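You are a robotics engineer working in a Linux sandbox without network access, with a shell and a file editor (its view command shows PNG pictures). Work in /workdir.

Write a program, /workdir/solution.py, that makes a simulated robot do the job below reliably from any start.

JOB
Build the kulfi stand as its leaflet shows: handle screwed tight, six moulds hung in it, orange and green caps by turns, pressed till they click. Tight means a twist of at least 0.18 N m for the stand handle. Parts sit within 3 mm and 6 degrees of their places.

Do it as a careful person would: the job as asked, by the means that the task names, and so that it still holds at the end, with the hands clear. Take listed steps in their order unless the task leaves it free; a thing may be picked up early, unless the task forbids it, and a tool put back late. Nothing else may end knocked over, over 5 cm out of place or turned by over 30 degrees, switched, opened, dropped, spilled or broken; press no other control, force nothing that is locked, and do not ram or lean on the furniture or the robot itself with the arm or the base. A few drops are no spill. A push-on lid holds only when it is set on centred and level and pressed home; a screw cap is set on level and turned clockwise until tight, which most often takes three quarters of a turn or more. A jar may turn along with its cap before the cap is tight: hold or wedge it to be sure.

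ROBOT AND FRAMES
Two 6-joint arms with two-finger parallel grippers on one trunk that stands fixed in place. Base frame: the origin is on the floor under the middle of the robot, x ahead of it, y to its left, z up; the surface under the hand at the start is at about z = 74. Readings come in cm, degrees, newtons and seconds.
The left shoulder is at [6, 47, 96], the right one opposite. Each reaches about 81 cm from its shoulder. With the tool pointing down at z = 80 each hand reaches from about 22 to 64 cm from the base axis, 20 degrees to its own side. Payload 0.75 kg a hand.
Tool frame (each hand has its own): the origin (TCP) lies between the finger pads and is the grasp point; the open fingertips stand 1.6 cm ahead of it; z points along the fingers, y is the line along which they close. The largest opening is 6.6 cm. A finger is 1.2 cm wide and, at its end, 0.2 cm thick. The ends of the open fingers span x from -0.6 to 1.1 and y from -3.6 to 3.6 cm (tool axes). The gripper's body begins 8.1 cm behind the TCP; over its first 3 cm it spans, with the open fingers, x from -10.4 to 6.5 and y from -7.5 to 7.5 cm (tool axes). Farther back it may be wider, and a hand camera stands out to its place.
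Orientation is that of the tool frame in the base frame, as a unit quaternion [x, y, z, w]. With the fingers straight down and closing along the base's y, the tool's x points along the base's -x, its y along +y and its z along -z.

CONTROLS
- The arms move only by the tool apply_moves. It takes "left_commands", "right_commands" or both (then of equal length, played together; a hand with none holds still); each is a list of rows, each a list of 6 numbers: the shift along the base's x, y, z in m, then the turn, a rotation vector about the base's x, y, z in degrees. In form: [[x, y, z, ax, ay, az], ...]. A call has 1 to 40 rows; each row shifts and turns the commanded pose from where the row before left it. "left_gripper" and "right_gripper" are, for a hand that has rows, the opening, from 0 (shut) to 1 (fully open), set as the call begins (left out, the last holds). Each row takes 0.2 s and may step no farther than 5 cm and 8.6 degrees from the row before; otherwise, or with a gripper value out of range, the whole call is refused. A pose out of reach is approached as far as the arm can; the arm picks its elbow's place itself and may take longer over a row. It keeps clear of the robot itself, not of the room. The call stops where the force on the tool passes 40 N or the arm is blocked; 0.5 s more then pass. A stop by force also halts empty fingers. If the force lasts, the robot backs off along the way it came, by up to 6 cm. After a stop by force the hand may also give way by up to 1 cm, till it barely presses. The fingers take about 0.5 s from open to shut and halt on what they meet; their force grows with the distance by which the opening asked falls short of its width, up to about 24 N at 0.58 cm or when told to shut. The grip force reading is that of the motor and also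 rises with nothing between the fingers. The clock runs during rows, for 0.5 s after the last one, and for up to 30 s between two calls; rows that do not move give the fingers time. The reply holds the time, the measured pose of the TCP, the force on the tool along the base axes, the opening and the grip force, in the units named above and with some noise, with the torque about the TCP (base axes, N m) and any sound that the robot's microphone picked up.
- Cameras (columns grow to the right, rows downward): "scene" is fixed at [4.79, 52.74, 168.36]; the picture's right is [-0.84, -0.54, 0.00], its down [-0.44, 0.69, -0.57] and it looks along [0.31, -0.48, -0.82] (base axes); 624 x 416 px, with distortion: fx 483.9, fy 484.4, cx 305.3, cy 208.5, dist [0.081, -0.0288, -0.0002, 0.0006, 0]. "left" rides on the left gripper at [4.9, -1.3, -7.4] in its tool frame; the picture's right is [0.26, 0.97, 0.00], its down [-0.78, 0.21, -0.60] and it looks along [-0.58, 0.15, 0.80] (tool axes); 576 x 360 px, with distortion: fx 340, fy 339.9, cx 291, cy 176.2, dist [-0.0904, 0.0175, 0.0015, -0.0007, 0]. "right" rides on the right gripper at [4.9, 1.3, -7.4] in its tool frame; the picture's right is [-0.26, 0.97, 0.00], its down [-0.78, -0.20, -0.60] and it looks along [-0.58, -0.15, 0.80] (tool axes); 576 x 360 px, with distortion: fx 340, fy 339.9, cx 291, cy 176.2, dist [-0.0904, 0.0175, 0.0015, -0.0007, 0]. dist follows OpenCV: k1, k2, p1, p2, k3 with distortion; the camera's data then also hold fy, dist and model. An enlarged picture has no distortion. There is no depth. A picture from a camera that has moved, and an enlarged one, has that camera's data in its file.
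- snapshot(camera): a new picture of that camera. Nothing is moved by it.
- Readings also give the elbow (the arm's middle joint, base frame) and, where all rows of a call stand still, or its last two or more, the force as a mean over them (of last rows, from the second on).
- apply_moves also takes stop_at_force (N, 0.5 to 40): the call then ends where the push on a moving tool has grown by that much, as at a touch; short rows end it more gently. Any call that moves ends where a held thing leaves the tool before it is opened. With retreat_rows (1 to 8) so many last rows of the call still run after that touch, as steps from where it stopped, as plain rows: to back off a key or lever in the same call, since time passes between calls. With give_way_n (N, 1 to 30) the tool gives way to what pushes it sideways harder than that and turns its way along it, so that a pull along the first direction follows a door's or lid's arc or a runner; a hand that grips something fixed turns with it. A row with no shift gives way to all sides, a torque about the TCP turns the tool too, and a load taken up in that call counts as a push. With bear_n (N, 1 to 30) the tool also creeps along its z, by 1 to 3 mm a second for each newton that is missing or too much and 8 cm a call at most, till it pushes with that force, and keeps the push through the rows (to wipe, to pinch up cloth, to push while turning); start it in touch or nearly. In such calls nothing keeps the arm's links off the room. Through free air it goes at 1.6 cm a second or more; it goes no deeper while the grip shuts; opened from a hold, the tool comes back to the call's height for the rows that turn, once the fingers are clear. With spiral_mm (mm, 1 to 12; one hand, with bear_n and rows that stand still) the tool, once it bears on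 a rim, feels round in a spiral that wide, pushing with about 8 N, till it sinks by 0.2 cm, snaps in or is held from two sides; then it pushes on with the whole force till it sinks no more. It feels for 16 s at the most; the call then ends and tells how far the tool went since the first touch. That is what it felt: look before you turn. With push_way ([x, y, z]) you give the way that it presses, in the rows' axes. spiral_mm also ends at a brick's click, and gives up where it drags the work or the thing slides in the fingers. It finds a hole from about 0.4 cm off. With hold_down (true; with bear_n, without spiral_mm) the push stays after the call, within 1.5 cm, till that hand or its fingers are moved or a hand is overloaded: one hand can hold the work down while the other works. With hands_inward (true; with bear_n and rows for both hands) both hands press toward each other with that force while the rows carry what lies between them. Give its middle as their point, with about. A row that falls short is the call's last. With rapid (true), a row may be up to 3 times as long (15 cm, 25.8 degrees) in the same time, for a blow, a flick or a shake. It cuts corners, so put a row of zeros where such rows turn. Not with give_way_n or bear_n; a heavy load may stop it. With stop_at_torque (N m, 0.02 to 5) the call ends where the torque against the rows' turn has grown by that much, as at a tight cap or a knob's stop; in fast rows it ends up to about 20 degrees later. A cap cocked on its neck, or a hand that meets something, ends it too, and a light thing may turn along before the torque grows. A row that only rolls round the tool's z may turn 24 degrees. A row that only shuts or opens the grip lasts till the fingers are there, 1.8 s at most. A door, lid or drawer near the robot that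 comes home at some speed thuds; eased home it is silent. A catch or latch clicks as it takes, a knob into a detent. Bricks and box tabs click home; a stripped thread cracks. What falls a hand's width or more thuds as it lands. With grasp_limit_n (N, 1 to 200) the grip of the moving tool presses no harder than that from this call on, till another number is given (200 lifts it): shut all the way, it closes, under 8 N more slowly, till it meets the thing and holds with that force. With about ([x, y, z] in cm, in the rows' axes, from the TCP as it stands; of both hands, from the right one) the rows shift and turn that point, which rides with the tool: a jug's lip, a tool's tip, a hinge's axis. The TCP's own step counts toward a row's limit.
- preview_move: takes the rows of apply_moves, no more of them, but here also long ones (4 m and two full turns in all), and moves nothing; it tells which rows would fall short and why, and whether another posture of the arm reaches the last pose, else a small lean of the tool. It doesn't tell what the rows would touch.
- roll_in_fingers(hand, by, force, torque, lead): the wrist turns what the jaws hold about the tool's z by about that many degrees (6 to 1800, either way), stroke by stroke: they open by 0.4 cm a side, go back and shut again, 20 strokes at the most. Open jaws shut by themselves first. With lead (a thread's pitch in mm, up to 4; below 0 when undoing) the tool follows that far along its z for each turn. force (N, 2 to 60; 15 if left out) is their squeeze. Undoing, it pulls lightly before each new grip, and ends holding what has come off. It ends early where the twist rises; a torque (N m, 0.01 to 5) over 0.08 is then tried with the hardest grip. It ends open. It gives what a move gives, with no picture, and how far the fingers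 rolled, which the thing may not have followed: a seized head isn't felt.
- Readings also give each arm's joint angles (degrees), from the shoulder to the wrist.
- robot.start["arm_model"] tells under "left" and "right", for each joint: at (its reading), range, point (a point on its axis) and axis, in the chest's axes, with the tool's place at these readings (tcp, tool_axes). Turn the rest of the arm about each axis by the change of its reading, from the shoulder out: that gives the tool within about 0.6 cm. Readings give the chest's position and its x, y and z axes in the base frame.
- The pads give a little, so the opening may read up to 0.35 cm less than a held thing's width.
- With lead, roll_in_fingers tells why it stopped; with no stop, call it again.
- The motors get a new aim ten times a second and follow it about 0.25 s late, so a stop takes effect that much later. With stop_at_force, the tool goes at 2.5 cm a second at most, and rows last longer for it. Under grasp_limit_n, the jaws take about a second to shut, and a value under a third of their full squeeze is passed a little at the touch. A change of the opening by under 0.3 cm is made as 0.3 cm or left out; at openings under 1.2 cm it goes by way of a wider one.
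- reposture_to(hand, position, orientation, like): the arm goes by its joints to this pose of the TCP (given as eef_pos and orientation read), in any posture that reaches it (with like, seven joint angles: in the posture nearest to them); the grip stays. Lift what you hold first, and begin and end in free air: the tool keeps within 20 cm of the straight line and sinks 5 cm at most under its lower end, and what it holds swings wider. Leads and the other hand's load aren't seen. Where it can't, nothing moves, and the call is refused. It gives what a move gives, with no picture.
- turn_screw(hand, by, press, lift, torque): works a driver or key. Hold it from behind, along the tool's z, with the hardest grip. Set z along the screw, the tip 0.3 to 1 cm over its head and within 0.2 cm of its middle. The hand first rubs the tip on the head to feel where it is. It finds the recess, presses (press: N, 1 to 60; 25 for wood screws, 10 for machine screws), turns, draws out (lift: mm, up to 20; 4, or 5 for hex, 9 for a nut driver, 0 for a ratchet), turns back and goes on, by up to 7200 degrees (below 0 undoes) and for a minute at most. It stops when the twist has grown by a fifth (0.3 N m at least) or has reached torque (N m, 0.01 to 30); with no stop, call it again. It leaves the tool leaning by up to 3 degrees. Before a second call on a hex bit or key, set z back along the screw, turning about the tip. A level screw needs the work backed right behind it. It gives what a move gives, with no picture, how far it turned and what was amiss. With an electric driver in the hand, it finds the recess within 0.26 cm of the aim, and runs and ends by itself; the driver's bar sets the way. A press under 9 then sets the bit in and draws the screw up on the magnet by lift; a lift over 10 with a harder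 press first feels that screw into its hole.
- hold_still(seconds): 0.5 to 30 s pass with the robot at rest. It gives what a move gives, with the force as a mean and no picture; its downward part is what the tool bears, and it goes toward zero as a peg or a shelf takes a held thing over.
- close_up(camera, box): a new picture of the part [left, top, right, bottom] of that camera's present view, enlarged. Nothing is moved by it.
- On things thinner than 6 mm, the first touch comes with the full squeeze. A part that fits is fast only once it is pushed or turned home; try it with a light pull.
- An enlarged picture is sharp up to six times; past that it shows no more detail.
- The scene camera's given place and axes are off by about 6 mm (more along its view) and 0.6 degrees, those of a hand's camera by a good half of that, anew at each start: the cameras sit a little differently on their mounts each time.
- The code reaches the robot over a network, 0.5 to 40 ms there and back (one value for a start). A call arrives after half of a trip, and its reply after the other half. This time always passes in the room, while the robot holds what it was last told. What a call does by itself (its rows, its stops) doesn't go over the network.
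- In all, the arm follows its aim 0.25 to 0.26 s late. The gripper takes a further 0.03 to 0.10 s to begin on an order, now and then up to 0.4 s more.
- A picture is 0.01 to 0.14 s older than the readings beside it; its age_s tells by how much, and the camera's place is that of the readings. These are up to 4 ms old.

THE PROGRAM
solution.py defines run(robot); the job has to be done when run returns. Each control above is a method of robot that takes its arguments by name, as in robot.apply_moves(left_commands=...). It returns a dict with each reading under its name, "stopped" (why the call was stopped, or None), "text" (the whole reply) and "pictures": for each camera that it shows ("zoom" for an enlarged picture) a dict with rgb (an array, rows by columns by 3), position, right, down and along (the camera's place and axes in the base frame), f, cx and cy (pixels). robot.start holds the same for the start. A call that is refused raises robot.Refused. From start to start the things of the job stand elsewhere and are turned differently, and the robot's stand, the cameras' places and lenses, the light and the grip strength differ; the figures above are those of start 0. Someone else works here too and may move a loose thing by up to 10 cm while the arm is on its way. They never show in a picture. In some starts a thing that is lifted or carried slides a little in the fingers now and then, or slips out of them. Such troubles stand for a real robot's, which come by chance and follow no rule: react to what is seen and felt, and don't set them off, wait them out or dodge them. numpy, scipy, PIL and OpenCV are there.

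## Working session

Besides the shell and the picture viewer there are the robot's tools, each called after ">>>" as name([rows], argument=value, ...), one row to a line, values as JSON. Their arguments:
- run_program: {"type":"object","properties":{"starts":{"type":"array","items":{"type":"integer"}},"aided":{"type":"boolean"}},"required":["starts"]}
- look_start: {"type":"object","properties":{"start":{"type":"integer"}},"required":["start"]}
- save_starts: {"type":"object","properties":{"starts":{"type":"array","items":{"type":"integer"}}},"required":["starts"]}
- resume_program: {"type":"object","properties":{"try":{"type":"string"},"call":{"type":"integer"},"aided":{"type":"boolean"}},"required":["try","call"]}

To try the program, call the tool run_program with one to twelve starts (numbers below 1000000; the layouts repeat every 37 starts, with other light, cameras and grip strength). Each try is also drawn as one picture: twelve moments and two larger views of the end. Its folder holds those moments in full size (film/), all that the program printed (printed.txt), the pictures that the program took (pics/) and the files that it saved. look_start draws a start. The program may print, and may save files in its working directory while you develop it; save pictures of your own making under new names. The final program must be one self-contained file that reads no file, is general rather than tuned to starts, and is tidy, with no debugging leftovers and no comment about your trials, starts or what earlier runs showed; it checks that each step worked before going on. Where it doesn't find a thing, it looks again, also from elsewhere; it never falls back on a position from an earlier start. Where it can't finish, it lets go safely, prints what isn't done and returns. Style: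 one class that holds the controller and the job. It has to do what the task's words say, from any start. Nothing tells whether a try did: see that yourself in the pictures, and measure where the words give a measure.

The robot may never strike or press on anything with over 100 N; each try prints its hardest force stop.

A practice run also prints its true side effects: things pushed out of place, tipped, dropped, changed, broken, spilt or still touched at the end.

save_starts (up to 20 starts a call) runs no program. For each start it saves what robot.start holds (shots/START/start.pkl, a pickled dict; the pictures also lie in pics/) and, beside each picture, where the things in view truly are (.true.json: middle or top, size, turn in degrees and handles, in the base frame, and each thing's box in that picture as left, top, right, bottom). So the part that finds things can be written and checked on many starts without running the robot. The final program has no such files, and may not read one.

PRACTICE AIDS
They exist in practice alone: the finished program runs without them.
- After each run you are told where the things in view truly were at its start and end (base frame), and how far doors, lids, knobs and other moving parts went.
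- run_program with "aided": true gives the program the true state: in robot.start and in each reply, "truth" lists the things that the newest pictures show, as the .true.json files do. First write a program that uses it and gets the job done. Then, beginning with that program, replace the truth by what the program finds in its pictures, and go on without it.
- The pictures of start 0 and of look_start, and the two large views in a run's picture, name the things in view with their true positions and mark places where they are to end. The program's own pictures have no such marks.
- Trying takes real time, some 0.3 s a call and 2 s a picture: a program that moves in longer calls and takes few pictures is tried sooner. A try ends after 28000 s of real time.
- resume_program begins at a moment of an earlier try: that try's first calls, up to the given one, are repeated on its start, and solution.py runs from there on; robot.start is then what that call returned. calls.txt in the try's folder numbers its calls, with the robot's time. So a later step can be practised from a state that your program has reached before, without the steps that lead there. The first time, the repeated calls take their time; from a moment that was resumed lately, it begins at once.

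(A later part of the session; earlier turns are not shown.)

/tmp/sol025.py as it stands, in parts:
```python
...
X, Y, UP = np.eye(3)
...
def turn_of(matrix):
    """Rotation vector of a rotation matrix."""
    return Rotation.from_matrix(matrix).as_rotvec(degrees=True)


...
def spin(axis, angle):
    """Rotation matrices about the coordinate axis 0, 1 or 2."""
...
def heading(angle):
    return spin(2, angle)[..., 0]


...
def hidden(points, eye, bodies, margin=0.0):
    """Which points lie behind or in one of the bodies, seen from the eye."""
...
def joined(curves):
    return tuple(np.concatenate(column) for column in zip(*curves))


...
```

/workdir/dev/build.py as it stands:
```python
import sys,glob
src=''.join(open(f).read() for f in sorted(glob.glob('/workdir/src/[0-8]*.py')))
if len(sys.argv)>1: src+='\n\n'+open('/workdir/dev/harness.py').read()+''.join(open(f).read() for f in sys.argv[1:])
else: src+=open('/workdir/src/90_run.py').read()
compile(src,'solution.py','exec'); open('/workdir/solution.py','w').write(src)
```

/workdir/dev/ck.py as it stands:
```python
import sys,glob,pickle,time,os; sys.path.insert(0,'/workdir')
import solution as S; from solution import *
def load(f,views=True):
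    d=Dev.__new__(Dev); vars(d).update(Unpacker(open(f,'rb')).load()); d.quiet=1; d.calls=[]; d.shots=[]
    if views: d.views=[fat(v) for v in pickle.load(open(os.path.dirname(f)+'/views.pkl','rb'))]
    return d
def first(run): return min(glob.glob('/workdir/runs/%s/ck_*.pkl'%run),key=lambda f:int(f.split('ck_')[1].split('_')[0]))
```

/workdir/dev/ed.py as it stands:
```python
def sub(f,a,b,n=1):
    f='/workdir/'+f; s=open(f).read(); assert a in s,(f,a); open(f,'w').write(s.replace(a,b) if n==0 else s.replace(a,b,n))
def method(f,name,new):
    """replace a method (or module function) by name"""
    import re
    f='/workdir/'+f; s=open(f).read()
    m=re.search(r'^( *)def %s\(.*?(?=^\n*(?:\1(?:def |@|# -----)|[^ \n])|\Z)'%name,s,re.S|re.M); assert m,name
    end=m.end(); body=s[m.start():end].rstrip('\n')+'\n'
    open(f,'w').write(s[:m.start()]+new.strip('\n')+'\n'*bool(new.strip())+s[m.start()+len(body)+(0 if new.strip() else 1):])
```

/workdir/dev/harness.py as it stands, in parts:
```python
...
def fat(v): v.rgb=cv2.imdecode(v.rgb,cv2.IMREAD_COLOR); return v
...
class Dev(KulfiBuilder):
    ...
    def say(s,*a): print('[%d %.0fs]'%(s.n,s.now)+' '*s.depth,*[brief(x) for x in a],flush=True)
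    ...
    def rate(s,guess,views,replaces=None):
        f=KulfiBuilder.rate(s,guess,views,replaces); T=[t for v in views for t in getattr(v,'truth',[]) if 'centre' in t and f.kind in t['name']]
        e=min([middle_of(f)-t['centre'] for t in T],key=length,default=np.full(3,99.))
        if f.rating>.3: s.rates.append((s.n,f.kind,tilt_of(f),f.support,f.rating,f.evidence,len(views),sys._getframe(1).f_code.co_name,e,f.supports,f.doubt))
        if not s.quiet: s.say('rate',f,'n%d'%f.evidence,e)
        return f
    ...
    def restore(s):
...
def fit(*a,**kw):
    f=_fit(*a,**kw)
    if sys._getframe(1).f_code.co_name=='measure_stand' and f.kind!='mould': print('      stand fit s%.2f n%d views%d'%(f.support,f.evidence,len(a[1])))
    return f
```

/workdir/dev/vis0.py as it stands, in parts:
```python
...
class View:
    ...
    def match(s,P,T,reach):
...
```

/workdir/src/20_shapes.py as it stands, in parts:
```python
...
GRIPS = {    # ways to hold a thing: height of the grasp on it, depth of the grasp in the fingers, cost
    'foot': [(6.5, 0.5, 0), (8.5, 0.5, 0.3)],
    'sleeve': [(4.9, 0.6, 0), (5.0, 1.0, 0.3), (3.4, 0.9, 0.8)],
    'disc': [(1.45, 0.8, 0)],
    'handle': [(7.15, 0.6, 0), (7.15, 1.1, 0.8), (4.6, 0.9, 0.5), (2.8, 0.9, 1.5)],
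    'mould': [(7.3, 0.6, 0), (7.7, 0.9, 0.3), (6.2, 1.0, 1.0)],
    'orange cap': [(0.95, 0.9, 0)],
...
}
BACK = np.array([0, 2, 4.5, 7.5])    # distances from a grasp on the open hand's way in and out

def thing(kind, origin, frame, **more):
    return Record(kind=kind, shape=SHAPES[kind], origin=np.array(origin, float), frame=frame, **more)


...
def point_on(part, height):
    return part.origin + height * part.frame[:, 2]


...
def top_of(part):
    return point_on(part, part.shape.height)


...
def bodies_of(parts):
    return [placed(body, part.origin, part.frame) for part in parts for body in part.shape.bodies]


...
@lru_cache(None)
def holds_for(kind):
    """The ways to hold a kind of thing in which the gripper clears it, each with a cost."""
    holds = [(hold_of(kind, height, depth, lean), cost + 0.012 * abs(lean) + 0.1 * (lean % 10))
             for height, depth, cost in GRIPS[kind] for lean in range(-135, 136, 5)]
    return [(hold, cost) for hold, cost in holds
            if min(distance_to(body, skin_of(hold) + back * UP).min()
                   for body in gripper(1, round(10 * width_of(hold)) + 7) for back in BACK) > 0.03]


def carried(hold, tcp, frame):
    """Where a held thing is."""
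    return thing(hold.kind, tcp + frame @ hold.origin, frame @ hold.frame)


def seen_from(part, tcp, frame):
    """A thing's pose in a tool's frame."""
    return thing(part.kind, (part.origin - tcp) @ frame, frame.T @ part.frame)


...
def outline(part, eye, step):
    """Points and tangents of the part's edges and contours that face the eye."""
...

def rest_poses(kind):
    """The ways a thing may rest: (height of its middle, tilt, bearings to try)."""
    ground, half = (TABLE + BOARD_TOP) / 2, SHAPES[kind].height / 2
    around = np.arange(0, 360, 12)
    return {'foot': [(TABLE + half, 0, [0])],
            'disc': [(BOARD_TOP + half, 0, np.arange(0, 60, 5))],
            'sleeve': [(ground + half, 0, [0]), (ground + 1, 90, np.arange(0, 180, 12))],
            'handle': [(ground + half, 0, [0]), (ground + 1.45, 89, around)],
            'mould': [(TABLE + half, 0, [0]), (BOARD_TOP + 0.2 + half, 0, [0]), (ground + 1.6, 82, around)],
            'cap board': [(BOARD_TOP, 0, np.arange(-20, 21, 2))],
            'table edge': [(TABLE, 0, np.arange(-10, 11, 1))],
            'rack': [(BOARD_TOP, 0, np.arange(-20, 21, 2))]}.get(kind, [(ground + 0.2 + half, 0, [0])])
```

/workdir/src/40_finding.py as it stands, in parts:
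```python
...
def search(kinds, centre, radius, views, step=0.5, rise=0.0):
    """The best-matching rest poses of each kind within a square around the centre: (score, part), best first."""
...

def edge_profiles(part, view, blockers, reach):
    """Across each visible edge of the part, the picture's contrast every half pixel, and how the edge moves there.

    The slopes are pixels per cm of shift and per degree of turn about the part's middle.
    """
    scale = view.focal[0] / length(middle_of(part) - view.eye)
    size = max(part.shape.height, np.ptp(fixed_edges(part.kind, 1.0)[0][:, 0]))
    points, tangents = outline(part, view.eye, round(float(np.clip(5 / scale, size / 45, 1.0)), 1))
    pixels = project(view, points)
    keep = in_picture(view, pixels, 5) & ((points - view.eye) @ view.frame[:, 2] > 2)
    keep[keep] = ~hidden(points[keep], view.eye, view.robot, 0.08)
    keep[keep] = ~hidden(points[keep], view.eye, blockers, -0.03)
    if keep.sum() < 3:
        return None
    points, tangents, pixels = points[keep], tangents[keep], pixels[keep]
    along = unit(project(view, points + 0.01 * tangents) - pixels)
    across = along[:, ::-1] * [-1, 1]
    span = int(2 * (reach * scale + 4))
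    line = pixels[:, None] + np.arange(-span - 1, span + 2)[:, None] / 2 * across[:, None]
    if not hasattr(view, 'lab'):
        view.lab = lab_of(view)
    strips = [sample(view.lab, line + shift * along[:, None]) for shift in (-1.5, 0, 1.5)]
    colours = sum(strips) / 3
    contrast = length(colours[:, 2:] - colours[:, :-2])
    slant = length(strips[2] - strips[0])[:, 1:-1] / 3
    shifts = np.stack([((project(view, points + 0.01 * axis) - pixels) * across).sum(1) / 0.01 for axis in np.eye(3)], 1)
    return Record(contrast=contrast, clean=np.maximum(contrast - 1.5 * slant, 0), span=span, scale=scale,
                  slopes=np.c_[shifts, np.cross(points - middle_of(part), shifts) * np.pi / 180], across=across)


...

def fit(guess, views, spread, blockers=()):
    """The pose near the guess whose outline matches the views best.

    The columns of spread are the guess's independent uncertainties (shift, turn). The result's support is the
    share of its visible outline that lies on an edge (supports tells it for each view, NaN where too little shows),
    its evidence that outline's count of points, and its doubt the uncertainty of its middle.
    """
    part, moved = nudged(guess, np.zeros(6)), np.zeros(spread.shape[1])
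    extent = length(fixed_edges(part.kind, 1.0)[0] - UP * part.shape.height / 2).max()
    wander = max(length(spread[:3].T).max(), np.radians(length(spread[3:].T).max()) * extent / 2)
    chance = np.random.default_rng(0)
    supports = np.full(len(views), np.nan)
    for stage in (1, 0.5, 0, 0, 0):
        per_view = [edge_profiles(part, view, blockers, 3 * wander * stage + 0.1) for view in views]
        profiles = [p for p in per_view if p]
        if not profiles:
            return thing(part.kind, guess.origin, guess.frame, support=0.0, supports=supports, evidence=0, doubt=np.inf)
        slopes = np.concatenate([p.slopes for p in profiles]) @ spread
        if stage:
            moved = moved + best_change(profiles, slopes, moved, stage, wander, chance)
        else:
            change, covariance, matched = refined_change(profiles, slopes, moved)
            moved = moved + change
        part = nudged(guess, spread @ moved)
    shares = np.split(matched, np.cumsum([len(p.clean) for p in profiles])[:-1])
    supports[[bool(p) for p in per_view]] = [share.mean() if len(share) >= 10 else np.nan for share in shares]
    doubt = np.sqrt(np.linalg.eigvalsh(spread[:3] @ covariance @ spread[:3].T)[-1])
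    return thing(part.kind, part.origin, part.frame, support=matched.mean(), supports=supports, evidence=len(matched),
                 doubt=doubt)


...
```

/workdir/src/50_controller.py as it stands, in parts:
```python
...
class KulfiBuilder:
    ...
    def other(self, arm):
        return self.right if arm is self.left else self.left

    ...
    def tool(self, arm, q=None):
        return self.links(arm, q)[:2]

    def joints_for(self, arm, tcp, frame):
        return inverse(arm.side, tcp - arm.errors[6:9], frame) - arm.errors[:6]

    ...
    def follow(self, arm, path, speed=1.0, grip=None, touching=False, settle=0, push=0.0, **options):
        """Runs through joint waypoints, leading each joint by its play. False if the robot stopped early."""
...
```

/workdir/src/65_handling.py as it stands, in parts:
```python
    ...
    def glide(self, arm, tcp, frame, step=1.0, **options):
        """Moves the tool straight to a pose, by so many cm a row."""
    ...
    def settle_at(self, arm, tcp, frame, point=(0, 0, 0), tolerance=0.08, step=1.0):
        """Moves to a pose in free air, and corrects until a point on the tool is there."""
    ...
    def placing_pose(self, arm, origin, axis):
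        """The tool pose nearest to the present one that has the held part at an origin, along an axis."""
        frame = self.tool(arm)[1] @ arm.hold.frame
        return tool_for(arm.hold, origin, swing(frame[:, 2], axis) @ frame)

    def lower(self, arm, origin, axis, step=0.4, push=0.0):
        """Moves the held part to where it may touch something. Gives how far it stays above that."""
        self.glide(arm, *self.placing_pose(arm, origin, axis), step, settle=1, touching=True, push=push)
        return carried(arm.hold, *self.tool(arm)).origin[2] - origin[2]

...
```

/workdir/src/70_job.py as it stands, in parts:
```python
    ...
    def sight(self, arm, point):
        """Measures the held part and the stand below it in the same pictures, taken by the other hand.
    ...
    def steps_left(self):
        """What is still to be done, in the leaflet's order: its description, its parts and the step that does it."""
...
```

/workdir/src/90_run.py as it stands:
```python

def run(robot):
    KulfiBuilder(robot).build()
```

>>> resume_program(try="025_start1", call=198, aided=true)

```text
start 1: the program ran to its end; ended at 393 s after 105 calls; force stops 0; side effects: kulfi disc is still touched; picture: runs/026_start1/film.png
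truly, at the start (base frame, cm): kulfi stand foot middle [34.2, -8.6, 79.1], turned 2.0 degrees; black sleeve middle [55.6, 7.4, 76.9], turned -61.0 degrees; holed disc middle [50.5, -35.1, 75.8], turned -88.0 degrees; kulfi mould middle [41.4, 32.8, 79.1], turned 159.0 degrees; kulfi mould middle [45.0, 25.0, 79.5], turned 90.0 degrees; kulfi mould middle [53.0, 25.0, 79.5], turned 90.0 degrees; kulfi mould middle [28.3, 22.6, 79.1], turned 53.0 degrees; kulfi mould middle [45.0, 17.0, 79.5], turned 90.0 degrees; kulfi mould middle [53.0, 17.0, 79.5], turned 90.0 degrees; stand handle middle [24.0, 17.6, 75.7], turned 129.0 degrees; orange cap middle [24.5, -25.7, 75.3], turned -92.0 degrees; green cap middle [26.6, -46.3, 75.5], turned 120.0 degrees; orange cap middle [25.3, -35.6, 75.4], turned 98.0 degrees; green cap middle [31.2, -21.7, 75.3], turned 5.0 degrees; orange cap middle [37.0, -35.4, 75.6], turned 92.0 degrees; green cap middle [37.2, -43.2, 75.6], turned 92.0 degrees
truly, at the end (base frame, cm): kulfi stand foot middle [28.4, -0.7, 79.1], turned 12.0 degrees; black sleeve middle [28.4, -0.7, 78.1], turned -89.0 degrees; holed disc middle [29.1, -0.5, 94.5], turned -41.0 degrees; kulfi mould middle [41.4, 32.8, 79.1], turned 159.0 degrees; kulfi mould middle [45.0, 25.0, 79.5], turned 90.0 degrees; kulfi mould middle [53.0, 25.0, 79.5], turned 90.0 degrees; kulfi mould middle [28.3, 22.6, 79.1], turned 53.0 degrees; kulfi mould middle [45.0, 17.0, 79.5], turned 90.0 degrees; kulfi mould middle [53.0, 17.0, 79.5], turned 90.0 degrees; stand handle middle [24.0, 17.6, 75.7], turned 129.0 degrees; orange cap middle [24.5, -25.7, 75.3], turned -92.0 degrees; green cap middle [26.6, -46.3, 75.5], turned 120.0 degrees; orange cap middle [25.3, -35.6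, 75.4], turned 98.0 degrees; green cap middle [31.2, -21.7, 75.3], turned 5.0 degrees; orange cap middle [37.0, -35.4, 75.6], turned 92.0 degrees; mould board middle [40.5, 21.0, 77.4], turned -90.0 degrees
```

```bash
cd /workdir && grep -v '^$' runs/026_start1/printed.txt | grep -v 'look_at\|measure_\|stand fit\|sight' | tail -32 | cut -c1-420
```

```text
[243 291s]  resync right
[244 291s]  [[d foot, [28.40, -0.60 ..3] ..3]]
[256 307s]  lower 1.14 [-1.5 -2.6 11.1] [ 0.03  0.57 -0.06]
[257 318s]  STOPPED apply_moves stopped in row 2 (right hand): it sank and bears again, or is held from two sides; the commanded pose is now the measured one
[257 318s]  spiral 11.4s [ 0.07  0.06 -1.42] [-0.7 -0.4 -1.9] [0. 0. 0. 0. 0. 0.]
[260 322s]  resync right
[261 322s]  [[d foot, [28.40, -0.70 ..3] ..3]]
[264 324s]  resync left
[280 343s]  lower 0.42 [0.9 1.1 0.5] [-0.14  0.02 -0.78]
[281 352s]  STOPPED apply_moves stopped in row 2 (right hand): it sank and bears again, or is held from two sides; the commanded pose is now the measured one
[281 352s]  spiral 9.3s [-0.08  0.01 -3.23] [0.5 2.  5.3] [0. 0. 0. 0. 0. 0.]
[284 356s]  resync right
[285 356s]  [[d foot, [28.40, -0.70 ..3] ..3]]
[288 358s]  resync left
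[298 373s]  lower 1.17 [-2.4 -6.  14. ] [ 0.27 -0.09 -0.03]
[299 390s]  spiral 16.8s [ 0.53 -0.02 -0.04] [0.4 8.9 3.5] [-0.36  0.14 -0.83  0.47  1.48 -0.02]
[302 393s]  resync right
[303 393s]  [[d foot, [28.40, -0.70 ..3] ..3]]
         ~~~~~~~~~~^^^
  File "solution.py", line 2183, in experiment
    d.__class__=X; d.restore(); d.steps_left()[0].do()
                                ~~~~~~~~~~~~~~~~~~~~^^
  File "solution.py", line 2148, in method
    try: r=getattr(KulfiBuilder,name)(s,*a,**kw)
           ~~~~~~~~~~~~~~~~~~~~~~~~~~^^^^^^^^^^^
  File "solution.py", line 1887, in thread
    if self.slip_over(arm, self.part_named('foot'), 0.7 if kind == 'handle' else 1.0):
       ~~~~~~~~~~~~~~^^^^^^^^^^^^^^^^^^^^^^^^^^^^^^^^^^^^^^^^^^^^^^^^^^^^^^^^^^^^^^^^
  File "solution.py", line 2181, in slip_over
    raise RuntimeError('end')
RuntimeError: end
[303 393s] real 225 s, cpu 9 s
```

```bash
cd /workdir && grep 'lower\|spiral' runs/026_start1/printed.txt | head -2 | cut -c1-200; cat > dev/x9.py <<'EOF'
class X(Dev):
    def rummage(s,arm,origin):
        centre=s.joints_for(arm,*s.placing_pose(arm,origin,UP))
        tcps,frames=s.tool(arm,centre+np.r_[np.zeros((1,6)),np.eye(6)])
        places=tcps+frames@arm.hold.origin
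        use=np.array([1,.05,.3,1,1,0])
        steps=np.linalg.pinv((places[1:]-places[0])*use[:,None])*use
        n=np.arange(38); spiral=np.minimum(np.minimum(.1+n*.009,.36),(37-n)*.12)[:,None]*heading(n*36.)
        s.follow(arm,centre+spiral@steps,touching=True,settle=1)
        return abs(spiral@steps).max(0)
    def slip_over(s,arm,base,depth):
        hover=carried(arm.hold,*s.tool(arm)).origin
        for k,off in enumerate((.3,.3,.3,.3,.4,.4,.4)):
            if k%2==0: s.sight(arm,top_of(base))
            tip=top_of(base)+off*heading(100.*k)
            s.settle_at(arm,*s.placing_pose(arm,tip+.5*UP,UP),arm.hold.origin,.06,.7)
            s.say('hover',carried(arm.hold,*s.tool(arm)).origin-top_of(base))
            above=s.lower(arm,tip-.8*UP,UP,.3); s.say('lower',above,arm.force,carried(arm.hold,*s.tool(arm)).origin-top_of(base))
            t=s.now
            r=s.rummage(arm,tip-.8*UP)
            s.say('spiral %.1fs'%(s.now-t),carried(arm.hold,*s.tool(arm)).origin-top_of(base),arm.force,r)
            above=s.lower(arm,tip-1.2*UP,UP,.3); s.say('lower',above,arm.force,carried(arm.hold,*s.tool(arm)).origin-top_of(base))
            now=carried(arm.hold,*s.tool(arm)).origin
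            s.glide(arm,*s.placing_pose(arm,np.r_[now[:2],hover[2]],UP),settle=1)
        raise RuntimeError('end')
def experiment(d):
    d.__class__=X; d.restore(); d.steps_left()[0].do()
EOF
python3 dev/build.py dev/x9.py
```

```text
[239 274s]  lower 1.14 [-0.7 -1.1 11.3] [ 0.41  0.37 -0.06]
[240 288s]  spiral 13.9s [ 1.58 -0.79 -0.08] [ 3.8 11.   4.4] [-2.01 -0.29  0.25  0.67  1.29 -1.6 ]
```

>>> resume_program(try="025_start1", call=198)

```text
start 1: the program ran to its end; ended at 452 s after 181 calls; force stops 0; side effects: kulfi disc is still touched; picture: runs/027_start1/film.png
truly, at the start (base frame, cm): kulfi stand foot middle [34.2, -8.6, 79.1], turned 2.0 degrees; black sleeve middle [55.6, 7.4, 76.9], turned -61.0 degrees; holed disc middle [50.5, -35.1, 75.8], turned -88.0 degrees; kulfi mould middle [41.4, 32.8, 79.1], turned 159.0 degrees; kulfi mould middle [45.0, 25.0, 79.5], turned 90.0 degrees; kulfi mould middle [53.0, 25.0, 79.5], turned 90.0 degrees; kulfi mould middle [28.3, 22.6, 79.1], turned 53.0 degrees; kulfi mould middle [45.0, 17.0, 79.5], turned 90.0 degrees; kulfi mould middle [53.0, 17.0, 79.5], turned 90.0 degrees; stand handle middle [24.0, 17.6, 75.7], turned 129.0 degrees; orange cap middle [24.5, -25.7, 75.3], turned -92.0 degrees; green cap middle [26.6, -46.3, 75.5], turned 120.0 degrees; orange cap middle [25.3, -35.6, 75.4], turned 98.0 degrees; green cap middle [31.2, -21.7, 75.3], turned 5.0 degrees; orange cap middle [37.0, -35.4, 75.6], turned 92.0 degrees; green cap middle [37.2, -43.2, 75.6], turned 92.0 degrees
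truly, at the end (base frame, cm): kulfi stand foot middle [28.4, -0.5, 79.1], turned 11.0 degrees; black sleeve middle [28.4, -0.5, 78.1], turned -90.0 degrees; holed disc middle [28.6, -0.4, 93.8], turned -41.0 degrees; kulfi mould middle [41.4, 32.8, 79.1], turned 159.0 degrees; kulfi mould middle [45.0, 25.0, 79.5], turned 90.0 degrees; kulfi mould middle [53.0, 25.0, 79.5], turned 90.0 degrees; kulfi mould middle [28.3, 22.6, 79.1], turned 53.0 degrees; kulfi mould middle [45.0, 17.0, 79.5], turned 90.0 degrees; kulfi mould middle [53.0, 17.0, 79.5], turned 90.0 degrees; stand handle middle [24.0, 17.6, 75.7], turned 129.0 degrees; orange cap middle [24.5, -25.7, 75.3], turned -92.0 degrees; green cap middle [26.6, -46.3, 75.5], turned 120.0 degrees; orange cap middle [25.3, -35.6, 75.4], turned 98.0 degrees; green cap middle [31.2, -21.7, 75.3], turned 5.0 degrees; orange cap middle [37.0, -35.4, 75.6], turned 92.0 degrees; mould board middle [40.5, 21.0, 77.4], turned -90.0 degrees
```

```bash
cd /workdir && grep 'hover\|lower\|spiral\|STOP' runs/027_start1/printed.txt | grep -v File | sed 's/  */ /g' | cut -c1-130
```

```text
[237 272s] hover [0.27 0.04 0.53]
[239 274s] lower 0.77 [-0.6 0.1 13.8] [ 0.43 0.13 -0.03]
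[241 282s] spiral 8.3s [ 0.46 0.17 -0.03] [-0.4 -1.2 6.2] [0.34 0. 0.02 0.14 0.88 0. ]
[243 283s] lower 1.18 [-1.4 -2.9 14. ] [ 0.46 0.19 -0.02]
[257 294s] hover [0.04 0.48 0.62]
[259 295s] lower 0.79 [ 0.3 -0.2 14.4] [-0.03 0.55 -0.01]
[261 304s] spiral 8.4s [ 0.09 0.7 -0.02] [-0.8 0.9 6.4] [0.33 0. 0.02 0.14 0.88 0. ]
[263 306s] lower 1.18 [-1.2 1.8 13.2] [ 0.09 0.71 -0.02]
[283 327s] hover [-0.27 -0.27 0.41]
[285 329s] lower 0.37 [ 0.8 -2.5 1.7] [-0.2 -0.04 -0.43]
[287 337s] spiral 8.3s [ 0.15 0.44 -0.33] [-1.4 0.3 1.1] [0.34 0. 0.02 0.14 0.9 0. ]
[289 339s] lower 0.29 [3.3 4.7 3.2] [ 0.03 0.26 -0.91]
[301 348s] hover [ 0.16 -0.24 0.32]
[303 350s] lower 0.79 [-1.5 -2.9 12.6] [ 0.19 -0.11 -0.01]
[305 358s] spiral 8.4s [ 0.25 -0.04 -0.02] [-1.7 -2.6 10.8] [0.34 0. 0.02 0.14 0.89 0. ]
[307 360s] lower 1.19 [-2.6 -3.8 16.2] [ 0.26 0.01 -0.01]
[325 381s] hover [0.31 0.25 0.47]
[327 383s] lower 0.81 [ 1.1 -1. 9.1] [0.37 0.36 0.01]
[329 391s] spiral 8.3s [ 0.41 0.43 -0.02] [-0.9 -1.4 11.8] [0.33 0. 0.01 0.13 0.9 0. ]
[331 393s] lower 1.18 [-3.9 -6.8 13.4] [ 0.42 0.45 -0.02]
[345 403s] hover [-0.28 0.31 0.51]
[347 405s] lower 0.80 [-1.7 -3.5 14.7] [-0.21 0.36 -0. ]
[349 413s] spiral 8.3s [0.12 0.88 0.02] [-1. -0.3 2.1] [0.33 0. 0.01 0.14 0.9 0. ]
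[351 415s] lower 1.23 [ 1.8 2.6 12.1] [0.13 0.87 0.03]
[371 438s] hover [-0.25 -0.41 0.44]
[373 440s] lower 0.82 [-2.6 -5.8 11.6] [-0.19 -0.3 0.02]
[375 448s] spiral 8.3s [-0.14 -0.23 -0.83] [-1.9 -0.3 -0.9] [0.34 0. 0.01 0.14 0.91 0. ]
[377 449s] lower 0.25 [-0.2 0.9 0.9] [-0.12 -0.22 -0.95]
```

```bash
cd /workdir && cat dev/c.py; python3 dev/c.py 027_start1 243 285 right | sed 's/{}//' | cut -c1-200 | head -40
```

```text
from v import *
D=log(sys.argv[1])
for c in D['calls']:
    if int(sys.argv[2])<=c['n']<=int(sys.argv[3]) and 'left_eef_pos' in c['reply']:
        h=sys.argv[4] if len(sys.argv)>4 else 'left'; k=int(h=='right'); r=c['reply']
        print(c['n'],r['time_s'],c['kw'],'aim',c['aims'][k],'q',c['qs'][k],r[h+'_eef_pos'],'F',r[h+'_contact_force'],'g',r[h+'_finger_gap'])
243 283.3  aim [64.27 38.83 68.84 -2.27 72.    2.38] q [64.42 38.85 69.13 -2.27 72.07  2.19] [29.14, -0.41, 86.35] F [-1.4, -2.9, 14.0] g 2.3
245 286.1  aim [64.53 39.16 69.24 -2.47 71.44  2.39] q [64.36 35.77 57.58 -2.42 87.14  1.98] [29.34, -0.32, 95.1] F [0.3, 0.2, -3.4] g 2.3
247 289.2  aim [64.57 32.82 56.83 -2.5  87.28  2.28] q [64.98 38.56 68.28 -2.39 73.87  2.41] [28.66, -0.34, 87.05] F [-0.1, 0.4, 0.2] g 2.3
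249 290.1  aim [65.16 38.18 67.6  -2.16 74.05  2.58] q [65.   39.18 67.39 -2.15 74.25  2.51] [28.66, -0.11, 86.92] F [-3.3, -6.8, -2.3] g 2.3
251 291.0  aim [65.17 38.75 66.19 -1.99 74.68  2.73] q [65.01 39.1  68.14 -2.38 74.29  2.59] [28.57, -0.48, 86.63] F [1.1, 1.3, -1.6] g 2.3
253 291.9  aim [65.15 38.26 67.52 -2.46 74.85  2.77] q [65.   39.17 67.19 -2.38 74.76  2.66] [28.7, -0.21, 87.04] F [-2.3, -5.5, -2.4] g 2.3
255 292.8  aim [65.12 38.29 66.19 -2.24 74.98  2.71] q [65.01 39.1  68.09 -2.39 73.93  2.61] [28.63, -0.34, 86.65] F [1.7, 3.0, -0.7] g 2.3
257 293.7  aim [65.09 37.94 67.6  -2.03 74.05  2.52] q [65.02 39.13 67.36 -2.38 74.22  2.6 ] [28.73, -0.1, 86.99] F [-3.0, -5.9, -2.8] g 2.3
259 295.4  aim [65.05 38.18 66.19 -1.95 74.68  2.44] q [65.02 39.24 68.4  -2.13 72.62  2.57] [28.66, -0.05, 86.36] F [0.3, -0.2, 14.4] g 2.3
261 303.8  aim [64.97 39.09 68.54 -1.99 72.2   2.35] q [65.01 39.23 68.44 -2.2  72.07  2.49] [28.76, 0.09, 86.35] F [-0.8, 0.9, 6.4] g 2.3
263 305.5  aim [64.76 39.07 68.4  -2.26 72.2   2.44] q [64.99 39.11 68.66 -2.17 71.81  2.32] [28.76, 0.09, 86.35] F [-1.2, 1.8, 13.2] g 2.3
265 308.2  aim [64.76 39.39 68.8  -2.49 71.99  2.48] q [64.87 36.59 56.57 -2.39 87.18  2.48] [29.06, 0.21, 94.87] F [-0.4, 0.4, -4.6] g 2.3
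267 309.4  aim [64.9  33.58 55.47 -2.5  87.87  2.49] q [64.87 36.59 56.57 -2.39 87.18  2.48] [29.06, 0.21, 94.87] F [0.9, 0.4, -5.7] g 2.3
270 319.2  aim [64.9  33.58 55.47 -2.5  87.87  2.49] q [64.87 36.59 56.56 -2.39 87.2   2.48] [29.06, 0.21, 94.88] F [0.3, 0.5, -3.8] g 2.3
273 322.6  aim [64.9  33.58 55.47 -2.5  87.87  2.49] q [64.94 37.09 70.9  -2.18 71.6   2.69] [28.49, -0.6, 87.06] F [0.5, 0.7, -0.5] g 2.3
275 323.5  aim [65.07 36.62 70.46 -1.94 71.83  2.45] q [64.98 37.72 70.06 -2.24 72.12  2.32] [28.54, -0.46, 86.91] F [-1.9, -3.7, -1.9] g 2.3
277 324.4  aim [65.05 37.08 69.06 -2.   72.46  2.21] q [64.94 37.72 70.48 -2.17 72.21  2.43] [28.45, -0.69, 86.7] F [2.4, 4.1, -2.5] g 2.3
279 325.4  aim [64.94 35.53 70.46 -1.89 72.54  2.46] q [64.97 37.67 70.69 -2.17 72.46  2.39] [28.35, -0.85, 86.64] F [1.3, 2.8, -4.3] g 2.3
281 326.3  aim [64.93 34.55 70.29 -1.97 72.54  2.49] q [64.89 37.3  70.02 -2.07 71.79  2.43] [28.65, -0.29, 87.31] F [0.5, 4.1, -3.5] g 2.3
283 327.2  aim [64.85 34.42 69.06 -2.04 71.83  2.56] q [64.92 37.25 71.19 -2.38 71.68  2.49] [28.48, -0.82, 86.77] F [0.1, 0.9, -1.5] g 2.3
285 328.9  aim [64.97 36.62 70.46 -2.38 72.46  2.58] q [64.93 37.96 71.6  -2.3  70.08  2.46] [28.54, -0.6, 85.93] F [0.8, -2.5, 1.7] g 2.3
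```

```bash
cd /workdir
cat > /tmp/e1.py <<'EOF'
import sys; sys.path.insert(0,'/workdir/dev')
from ed import *
sub('src/20_shapes.py',"""    'handle': [(7.15, 0.6, 0), (7.15, 1.1, 0.8), (4.6, 0.9, 0.5), (2.8, 0.9, 1.5)],
    'mould': [(7.3, 0.6, 0), (7.7, 0.9, 0.3), (6.2, 1.0, 1.0)],""","""    'handle': [(7.15, 0.6, 0), (7.15, 1.1, 0.8), (4.6, 0.9, 0.5), (2.8, 0.9, 1.5)],
    'mould': [(7.3, 0.6, 0), (7.7, 0.9, 0.3), (6.2, 1.0, 1.0)],""")
sub('src/20_shapes.py',"""BACK = np.array(""","""LAST_GRIPS = {    # for a thing that lies in a tight corner
    'sleeve': [(2.9, 1.1, 2), (4.2, 1.2, 2), (5.5, 1.1, 2)],
    'handle': [(0.6, 0.9, 3), (3.7, 1.1, 2), (5.2, 1.1, 2), (7.8, 1.1, 2)],
    'mould': [(1.3, 1.0, 4), (2.8, 1.0, 3), (4.4, 1.0, 2), (7.0, 1.3, 2), (8.2, 1.2, 2)],
}
BACK = np.array(""")
sub('src/20_shapes.py',"def holds_for(kind):","def holds_for(kind, awkward=False):")
sub('src/20_shapes.py',"for height, depth, cost in GRIPS[kind] for lean in range(-135, 136, 5)]","for height, depth, cost in GRIPS[kind] + LAST_GRIPS.get(kind, []) * awkward for lean in range(-135, 136, 5)]")
sub('src/20_shapes.py',"def rest_poses(kind):",'''def joint_outline(parts, eye, step):
    """The outline of parts that hide each other."""
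    curves = []
    for part in parts:
        points, tangents = outline(part, eye, step)
        seen = ~hidden(points, eye, bodies_of(other for other in parts if other is not part), -0.03)
        curves.append((points[seen], tangents[seen]))
    return joined(curves)


def rest_poses(kind):''')
sub('src/40_finding.py',"def edge_profiles(part, view, blockers, reach):","def edge_profiles(part, riders, view, blockers, reach):")
sub('src/40_finding.py',"""    points, tangents = outline(part, view.eye, round(float(np.clip(5 / scale, size / 45, 1.0)), 1))
""","""    group = [part] + [carried(rider, part.origin, part.frame) for rider in riders]
    points, tangents = joint_outline(group, view.eye, round(float(np.clip(5 / scale, size / 45, 1.0)), 1))
""")
sub('src/40_finding.py',"""def fit(guess, views, spread, blockers=()):
    \"\"\"The pose near the guess whose outline matches the views best.
""","""def fit(guess, views, spread, blockers=(), riders=()):
    \"\"\"The pose near the guess whose outline, with that of the parts that ride on it, matches the views best.
""")
sub('src/40_finding.py',"    supports = np.full(len(views), np.nan)\n","    riders = [seen_from(rider, guess.origin, guess.frame) for rider in riders]\n")
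sub('src/40_finding.py',"""        per_view = [edge_profiles(part, view, blockers, 3 * wander * stage + 0.1) for view in views]
        profiles = [p for p in per_view if p]
""","""        profiles = [p for view in views if (p := edge_profiles(part, riders, view, blockers, 3 * wander * stage + 0.1))]
""")
sub('src/40_finding.py',"support=0.0, supports=supports, evidence=0","support=0.0, evidence=0")
sub('src/40_finding.py',"""    shares = np.split(matched, np.cumsum([len(p.clean) for p in profiles])[:-1])
    supports[[bool(p) for p in per_view]] = [share.mean() if len(share) >= 10 else np.nan for share in shares]
""","")
sub('src/40_finding.py',"""support=matched.mean(), supports=supports, evidence=len(matched),
                 doubt=doubt)""","support=matched.mean(), evidence=len(matched), doubt=doubt)")
sub('src/40_finding.py',"""    share of its visible outline that lies on an edge (supports tells it for each view, NaN where too little shows),
    its evidence that outline's count of points, and its doubt the uncertainty of its middle.""","""    share of its visible outline that lies on an edge, its evidence that outline's count of points, and its doubt
    the uncertainty of its middle.""")
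sub('dev/harness.py',"e,f.supports,f.doubt))","e,None,f.doubt))")
EOF
python3 /tmp/e1.py; python3 dev/build.py dev/full.py
cat > dev/t22.py <<'EOF'
# composite stand fit on logged pictures: true place vs shifted guesses
from ck import *
import re
for run in ('025_start27','025_start1','025_start6'):
    D=pickle.load(open('/workdir/runs/%s/log.pkl'%run,'rb')); by={v.n:v for v in D['shots']}; d=load(first(run),False)
    L=open('/workdir/runs/%s/printed.txt'%run).read().split('\n'); rng=np.random.default_rng(0)
    for i,l in enumerate(L):
        m=re.match(r'\[(\d+) .*measure_stand = (\w+)',l)
        if not m or (m[2]=='True' and rng.random()>.2): continue
        n=int(m[1]); k=int(re.search(r'views(\d)',L[i-1])[1]); V=[by[j] for j in sorted(j for j in by if j<=n)[-k:]]
        for v in V:
            if v.rgb.ndim<3: fat(v)
        P=[thing(a,o,f,place=p) for a,o,f,p in V[-1].model]; F=[p for p in P if p.place=='fitted']; B=d.leaflet+bodies_of([d.rack]+[p for p in P if p.place in('held','loose','confirmed')])
        out=[]; t0=time.time()
        for sh,ang in ((0,0),(.4,3),(3,0),(6,20),(0,25)):
            s=sh*heading(rng.random()*360); R=spin(2,ang); G=[thing(p.kind,F[0].origin+s+R@(p.origin-F[0].origin),R@p.frame) for p in F]
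            f=fit(G[0],V,np.diag([.25,.25,.2,.3,.3,2.25]),B,G[1:]); out.append('%.2f'%f.support+(' n%d %s a%.1f'%(f.evidence,point_on(f,9)-point_on(F[0],9),turn_of(f.frame@F[0].frame.T)[2]) if sh<1 and ang<5 else ''))
        print(run[-3:],n,m[2][0],k,len(F),L[i-1].split()[2],'|',' | '.join(out),'%.1fs'%((time.time()-t0)/5))
EOF
python3 dev/t22.py | sed 's/  */ /g'
```

```text
t27 210 T 2 1 s0.79 | 0.79 n406 [ 0.04 -0.06 0.33] a-0.0 | 0.81 n406 [ 0.04 -0.06 0.33] a3.0 | 0.09 | 0.06 | 0.79 0.1s
t27 291 T 2 2 s0.67 | 0.65 n138 [-0.05 -0.02 0.02] a-0.0 | 0.62 n138 [0.01 0.03 0.26] a3.0 | 0.10 | 0.13 | 0.63 0.0s
t27 466 F 1 4 s0.00 | 0.71 n38 [ 0.01 -0.03 0.08] a0.0 | 0.65 n39 [-0.01 0.1 0.07] a3.0 | 0.61 | 0.00 | 0.68 0.0s
t27 624 F 1 8 s0.84 | 0.62 n287 [ 0.02 -0.07 0.06] a0.3 | 0.62 n285 [ 0.03 -0.08 0.07] a0.3 | 0.13 | 0.15 | 0.15 0.1s
t27 724 F 2 11 s0.45 | 0.52 n934 [ 0.01 0.13 -0.39] a-0.2 | 0.50 n935 [-0. 0.12 -0.36] a-0.2 | 0.10 | 0.06 | 0.16 0.3s
t27 871 T 2 13 s0.76 | 0.49 n1088 [ 0.08 -0.06 -0.1 ] a-0.4 | 0.48 n1093 [ 0.1 -0.04 -0.11] a-0.3 | 0.10 | 0.07 | 0.24 0.3s
t27 899 T 2 13 s0.75 | 0.44 n1062 [ 0.04 -0.11 -0.05] a-0.6 | 0.44 n1063 [ 0.04 -0.12 -0.07] a-0.6 | 0.08 | 0.07 | 0.24 0.4s
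t27 919 T 2 13 s0.77 | 0.60 n1549 [ 0.05 -0.02 -0.12] a-0.3 | 0.60 n1552 [ 0.05 -0.02 -0.13] a-0.3 | 0.08 | 0.10 | 0.26 0.4s
t27 966 F 2 13 s0.46 | 0.51 n997 [ 0.06 0.12 -0.53] a0.3 | 0.51 n996 [ 0.06 0.12 -0.54] a0.3 | 0.11 | 0.08 | 0.27 0.3s
rt1 225 T 2 2 s0.88 | 0.81 n416 [ 0.09 -0.11 -0.31] a-0.0 | 0.82 n415 [ 0.09 -0.12 -0.31] a3.0 | 0.16 | 0.05 | 0.83 0.0s
rt1 286 T 2 2 s0.67 | 0.68 n97 [-0.04 0.01 0.1 ] a0.0 | 0.68 n97 [-0.03 0.01 0.11] a3.0 | 0.08 | 0.03 | 0.69 0.0s
rt1 374 T 2 2 s0.83 | 0.77 n433 [-0.01 -0.01 0.02] a0.0 | 0.76 n433 [-0.01 -0.01 0.02] a3.0 | 0.11 | 0.04 | 0.78 0.1s
rt1 697 T 1 5 s0.86 | 0.81 n210 [ 0.01 0.02 -0.04] a0.0 | 0.82 n210 [ 0. 0.02 -0.04] a0.1 | 0.07 | 0.10 | 0.47 0.1s
rt1 850 F 1 9 s0.79 | 0.56 n278 [ 0.05 -0.05 0.09] a-0.5 | 0.61 n282 [0.05 0.03 0.02] a0.4 | 0.06 | 0.12 | 0.17 0.1s
rt1 945 T 2 11 s0.83 | 0.60 n1240 [0.01 0.04 0.05] a0.3 | 0.60 n1242 [0.01 0.04 0.05] a0.3 | 0.08 | 0.08 | 0.25 0.3s
rt1 1055 T 2 13 s0.75 | 0.58 n1030 [ 0.04 -0.01 -0.06] a-0.3 | 0.58 n1030 [ 0.04 -0.02 -0.06] a-0.3 | 0.09 | 0.08 | 0.28 0.4s
rt1 1119 T 2 14 s0.77 | 0.59 n1063 [ 0.07 0.02 -0.01] a0.4 | 0.58 n1064 [ 0.07 0.01 -0.02] a0.3 | 0.08 | 0.06 | 0.32 0.4s
rt6 223 T 2 2 s0.78 | 0.69 n344 [ 0.1 -0.09 -0.37] a-0.0 | 0.69 n341 [ 0.1 -0.1 -0.37] a3.0 | 0.08 | 0.06 | 0.68 0.1s
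rt6 333 T 2 3 s0.88 | 0.85 n804 [ 0.02 -0.01 -0.08] a0.0 | 0.85 n803 [ 0.02 -0.01 -0.08] a0.0 | 0.05 | 0.05 | 0.53 0.1s
rt6 467 F 1 4 s0.00 | 0.43 n40 [ 0.14 0.12 -0.21] a-0.0 | 0.37 n42 [ 0.05 0.08 -0.21] a3.0 | 0.29 | 0.15 | 0.41 0.0s
rt6 602 F 1 7 s0.78 | 0.65 n262 [ 0.04 -0.07 0.23] a-0.5 | 0.65 n261 [ 0.05 -0.07 0.22] a-0.5 | 0.05 | 0.05 | 0.15 0.1s
rt6 645 T 1 8 s0.82 | 0.65 n260 [-0.06 -0.02 0.01] a-0.8 | 0.65 n260 [-0.06 -0.02 0.01] a-0.8 | 0.08 | 0.10 | 0.18 0.1s
rt6 675 F 1 9 s0.86 | 0.68 n142 [ 0.09 -0.01 -0.04] a0.4 | 0.68 n142 [ 0.09 -0.01 -0.04] a0.4 | 0.12 | 0.08 | 0.24 0.1s
rt6 727 T 2 9 s0.77 | 0.60 n1673 [-0.01 -0.03 -0.04] a-0.0 | 0.60 n1673 [-0.01 -0.03 -0.04] a-0.0 | 0.06 | 0.07 | 0.28 0.3s
rt6 740 T 2 9 s0.73 | 0.60 n1655 [-0.01 -0.02 -0.07] a-0.1 | 0.60 n1656 [-0.01 -0.03 -0.07] a-0.1 | 0.06 | 0.08 | 0.27 0.3s
```

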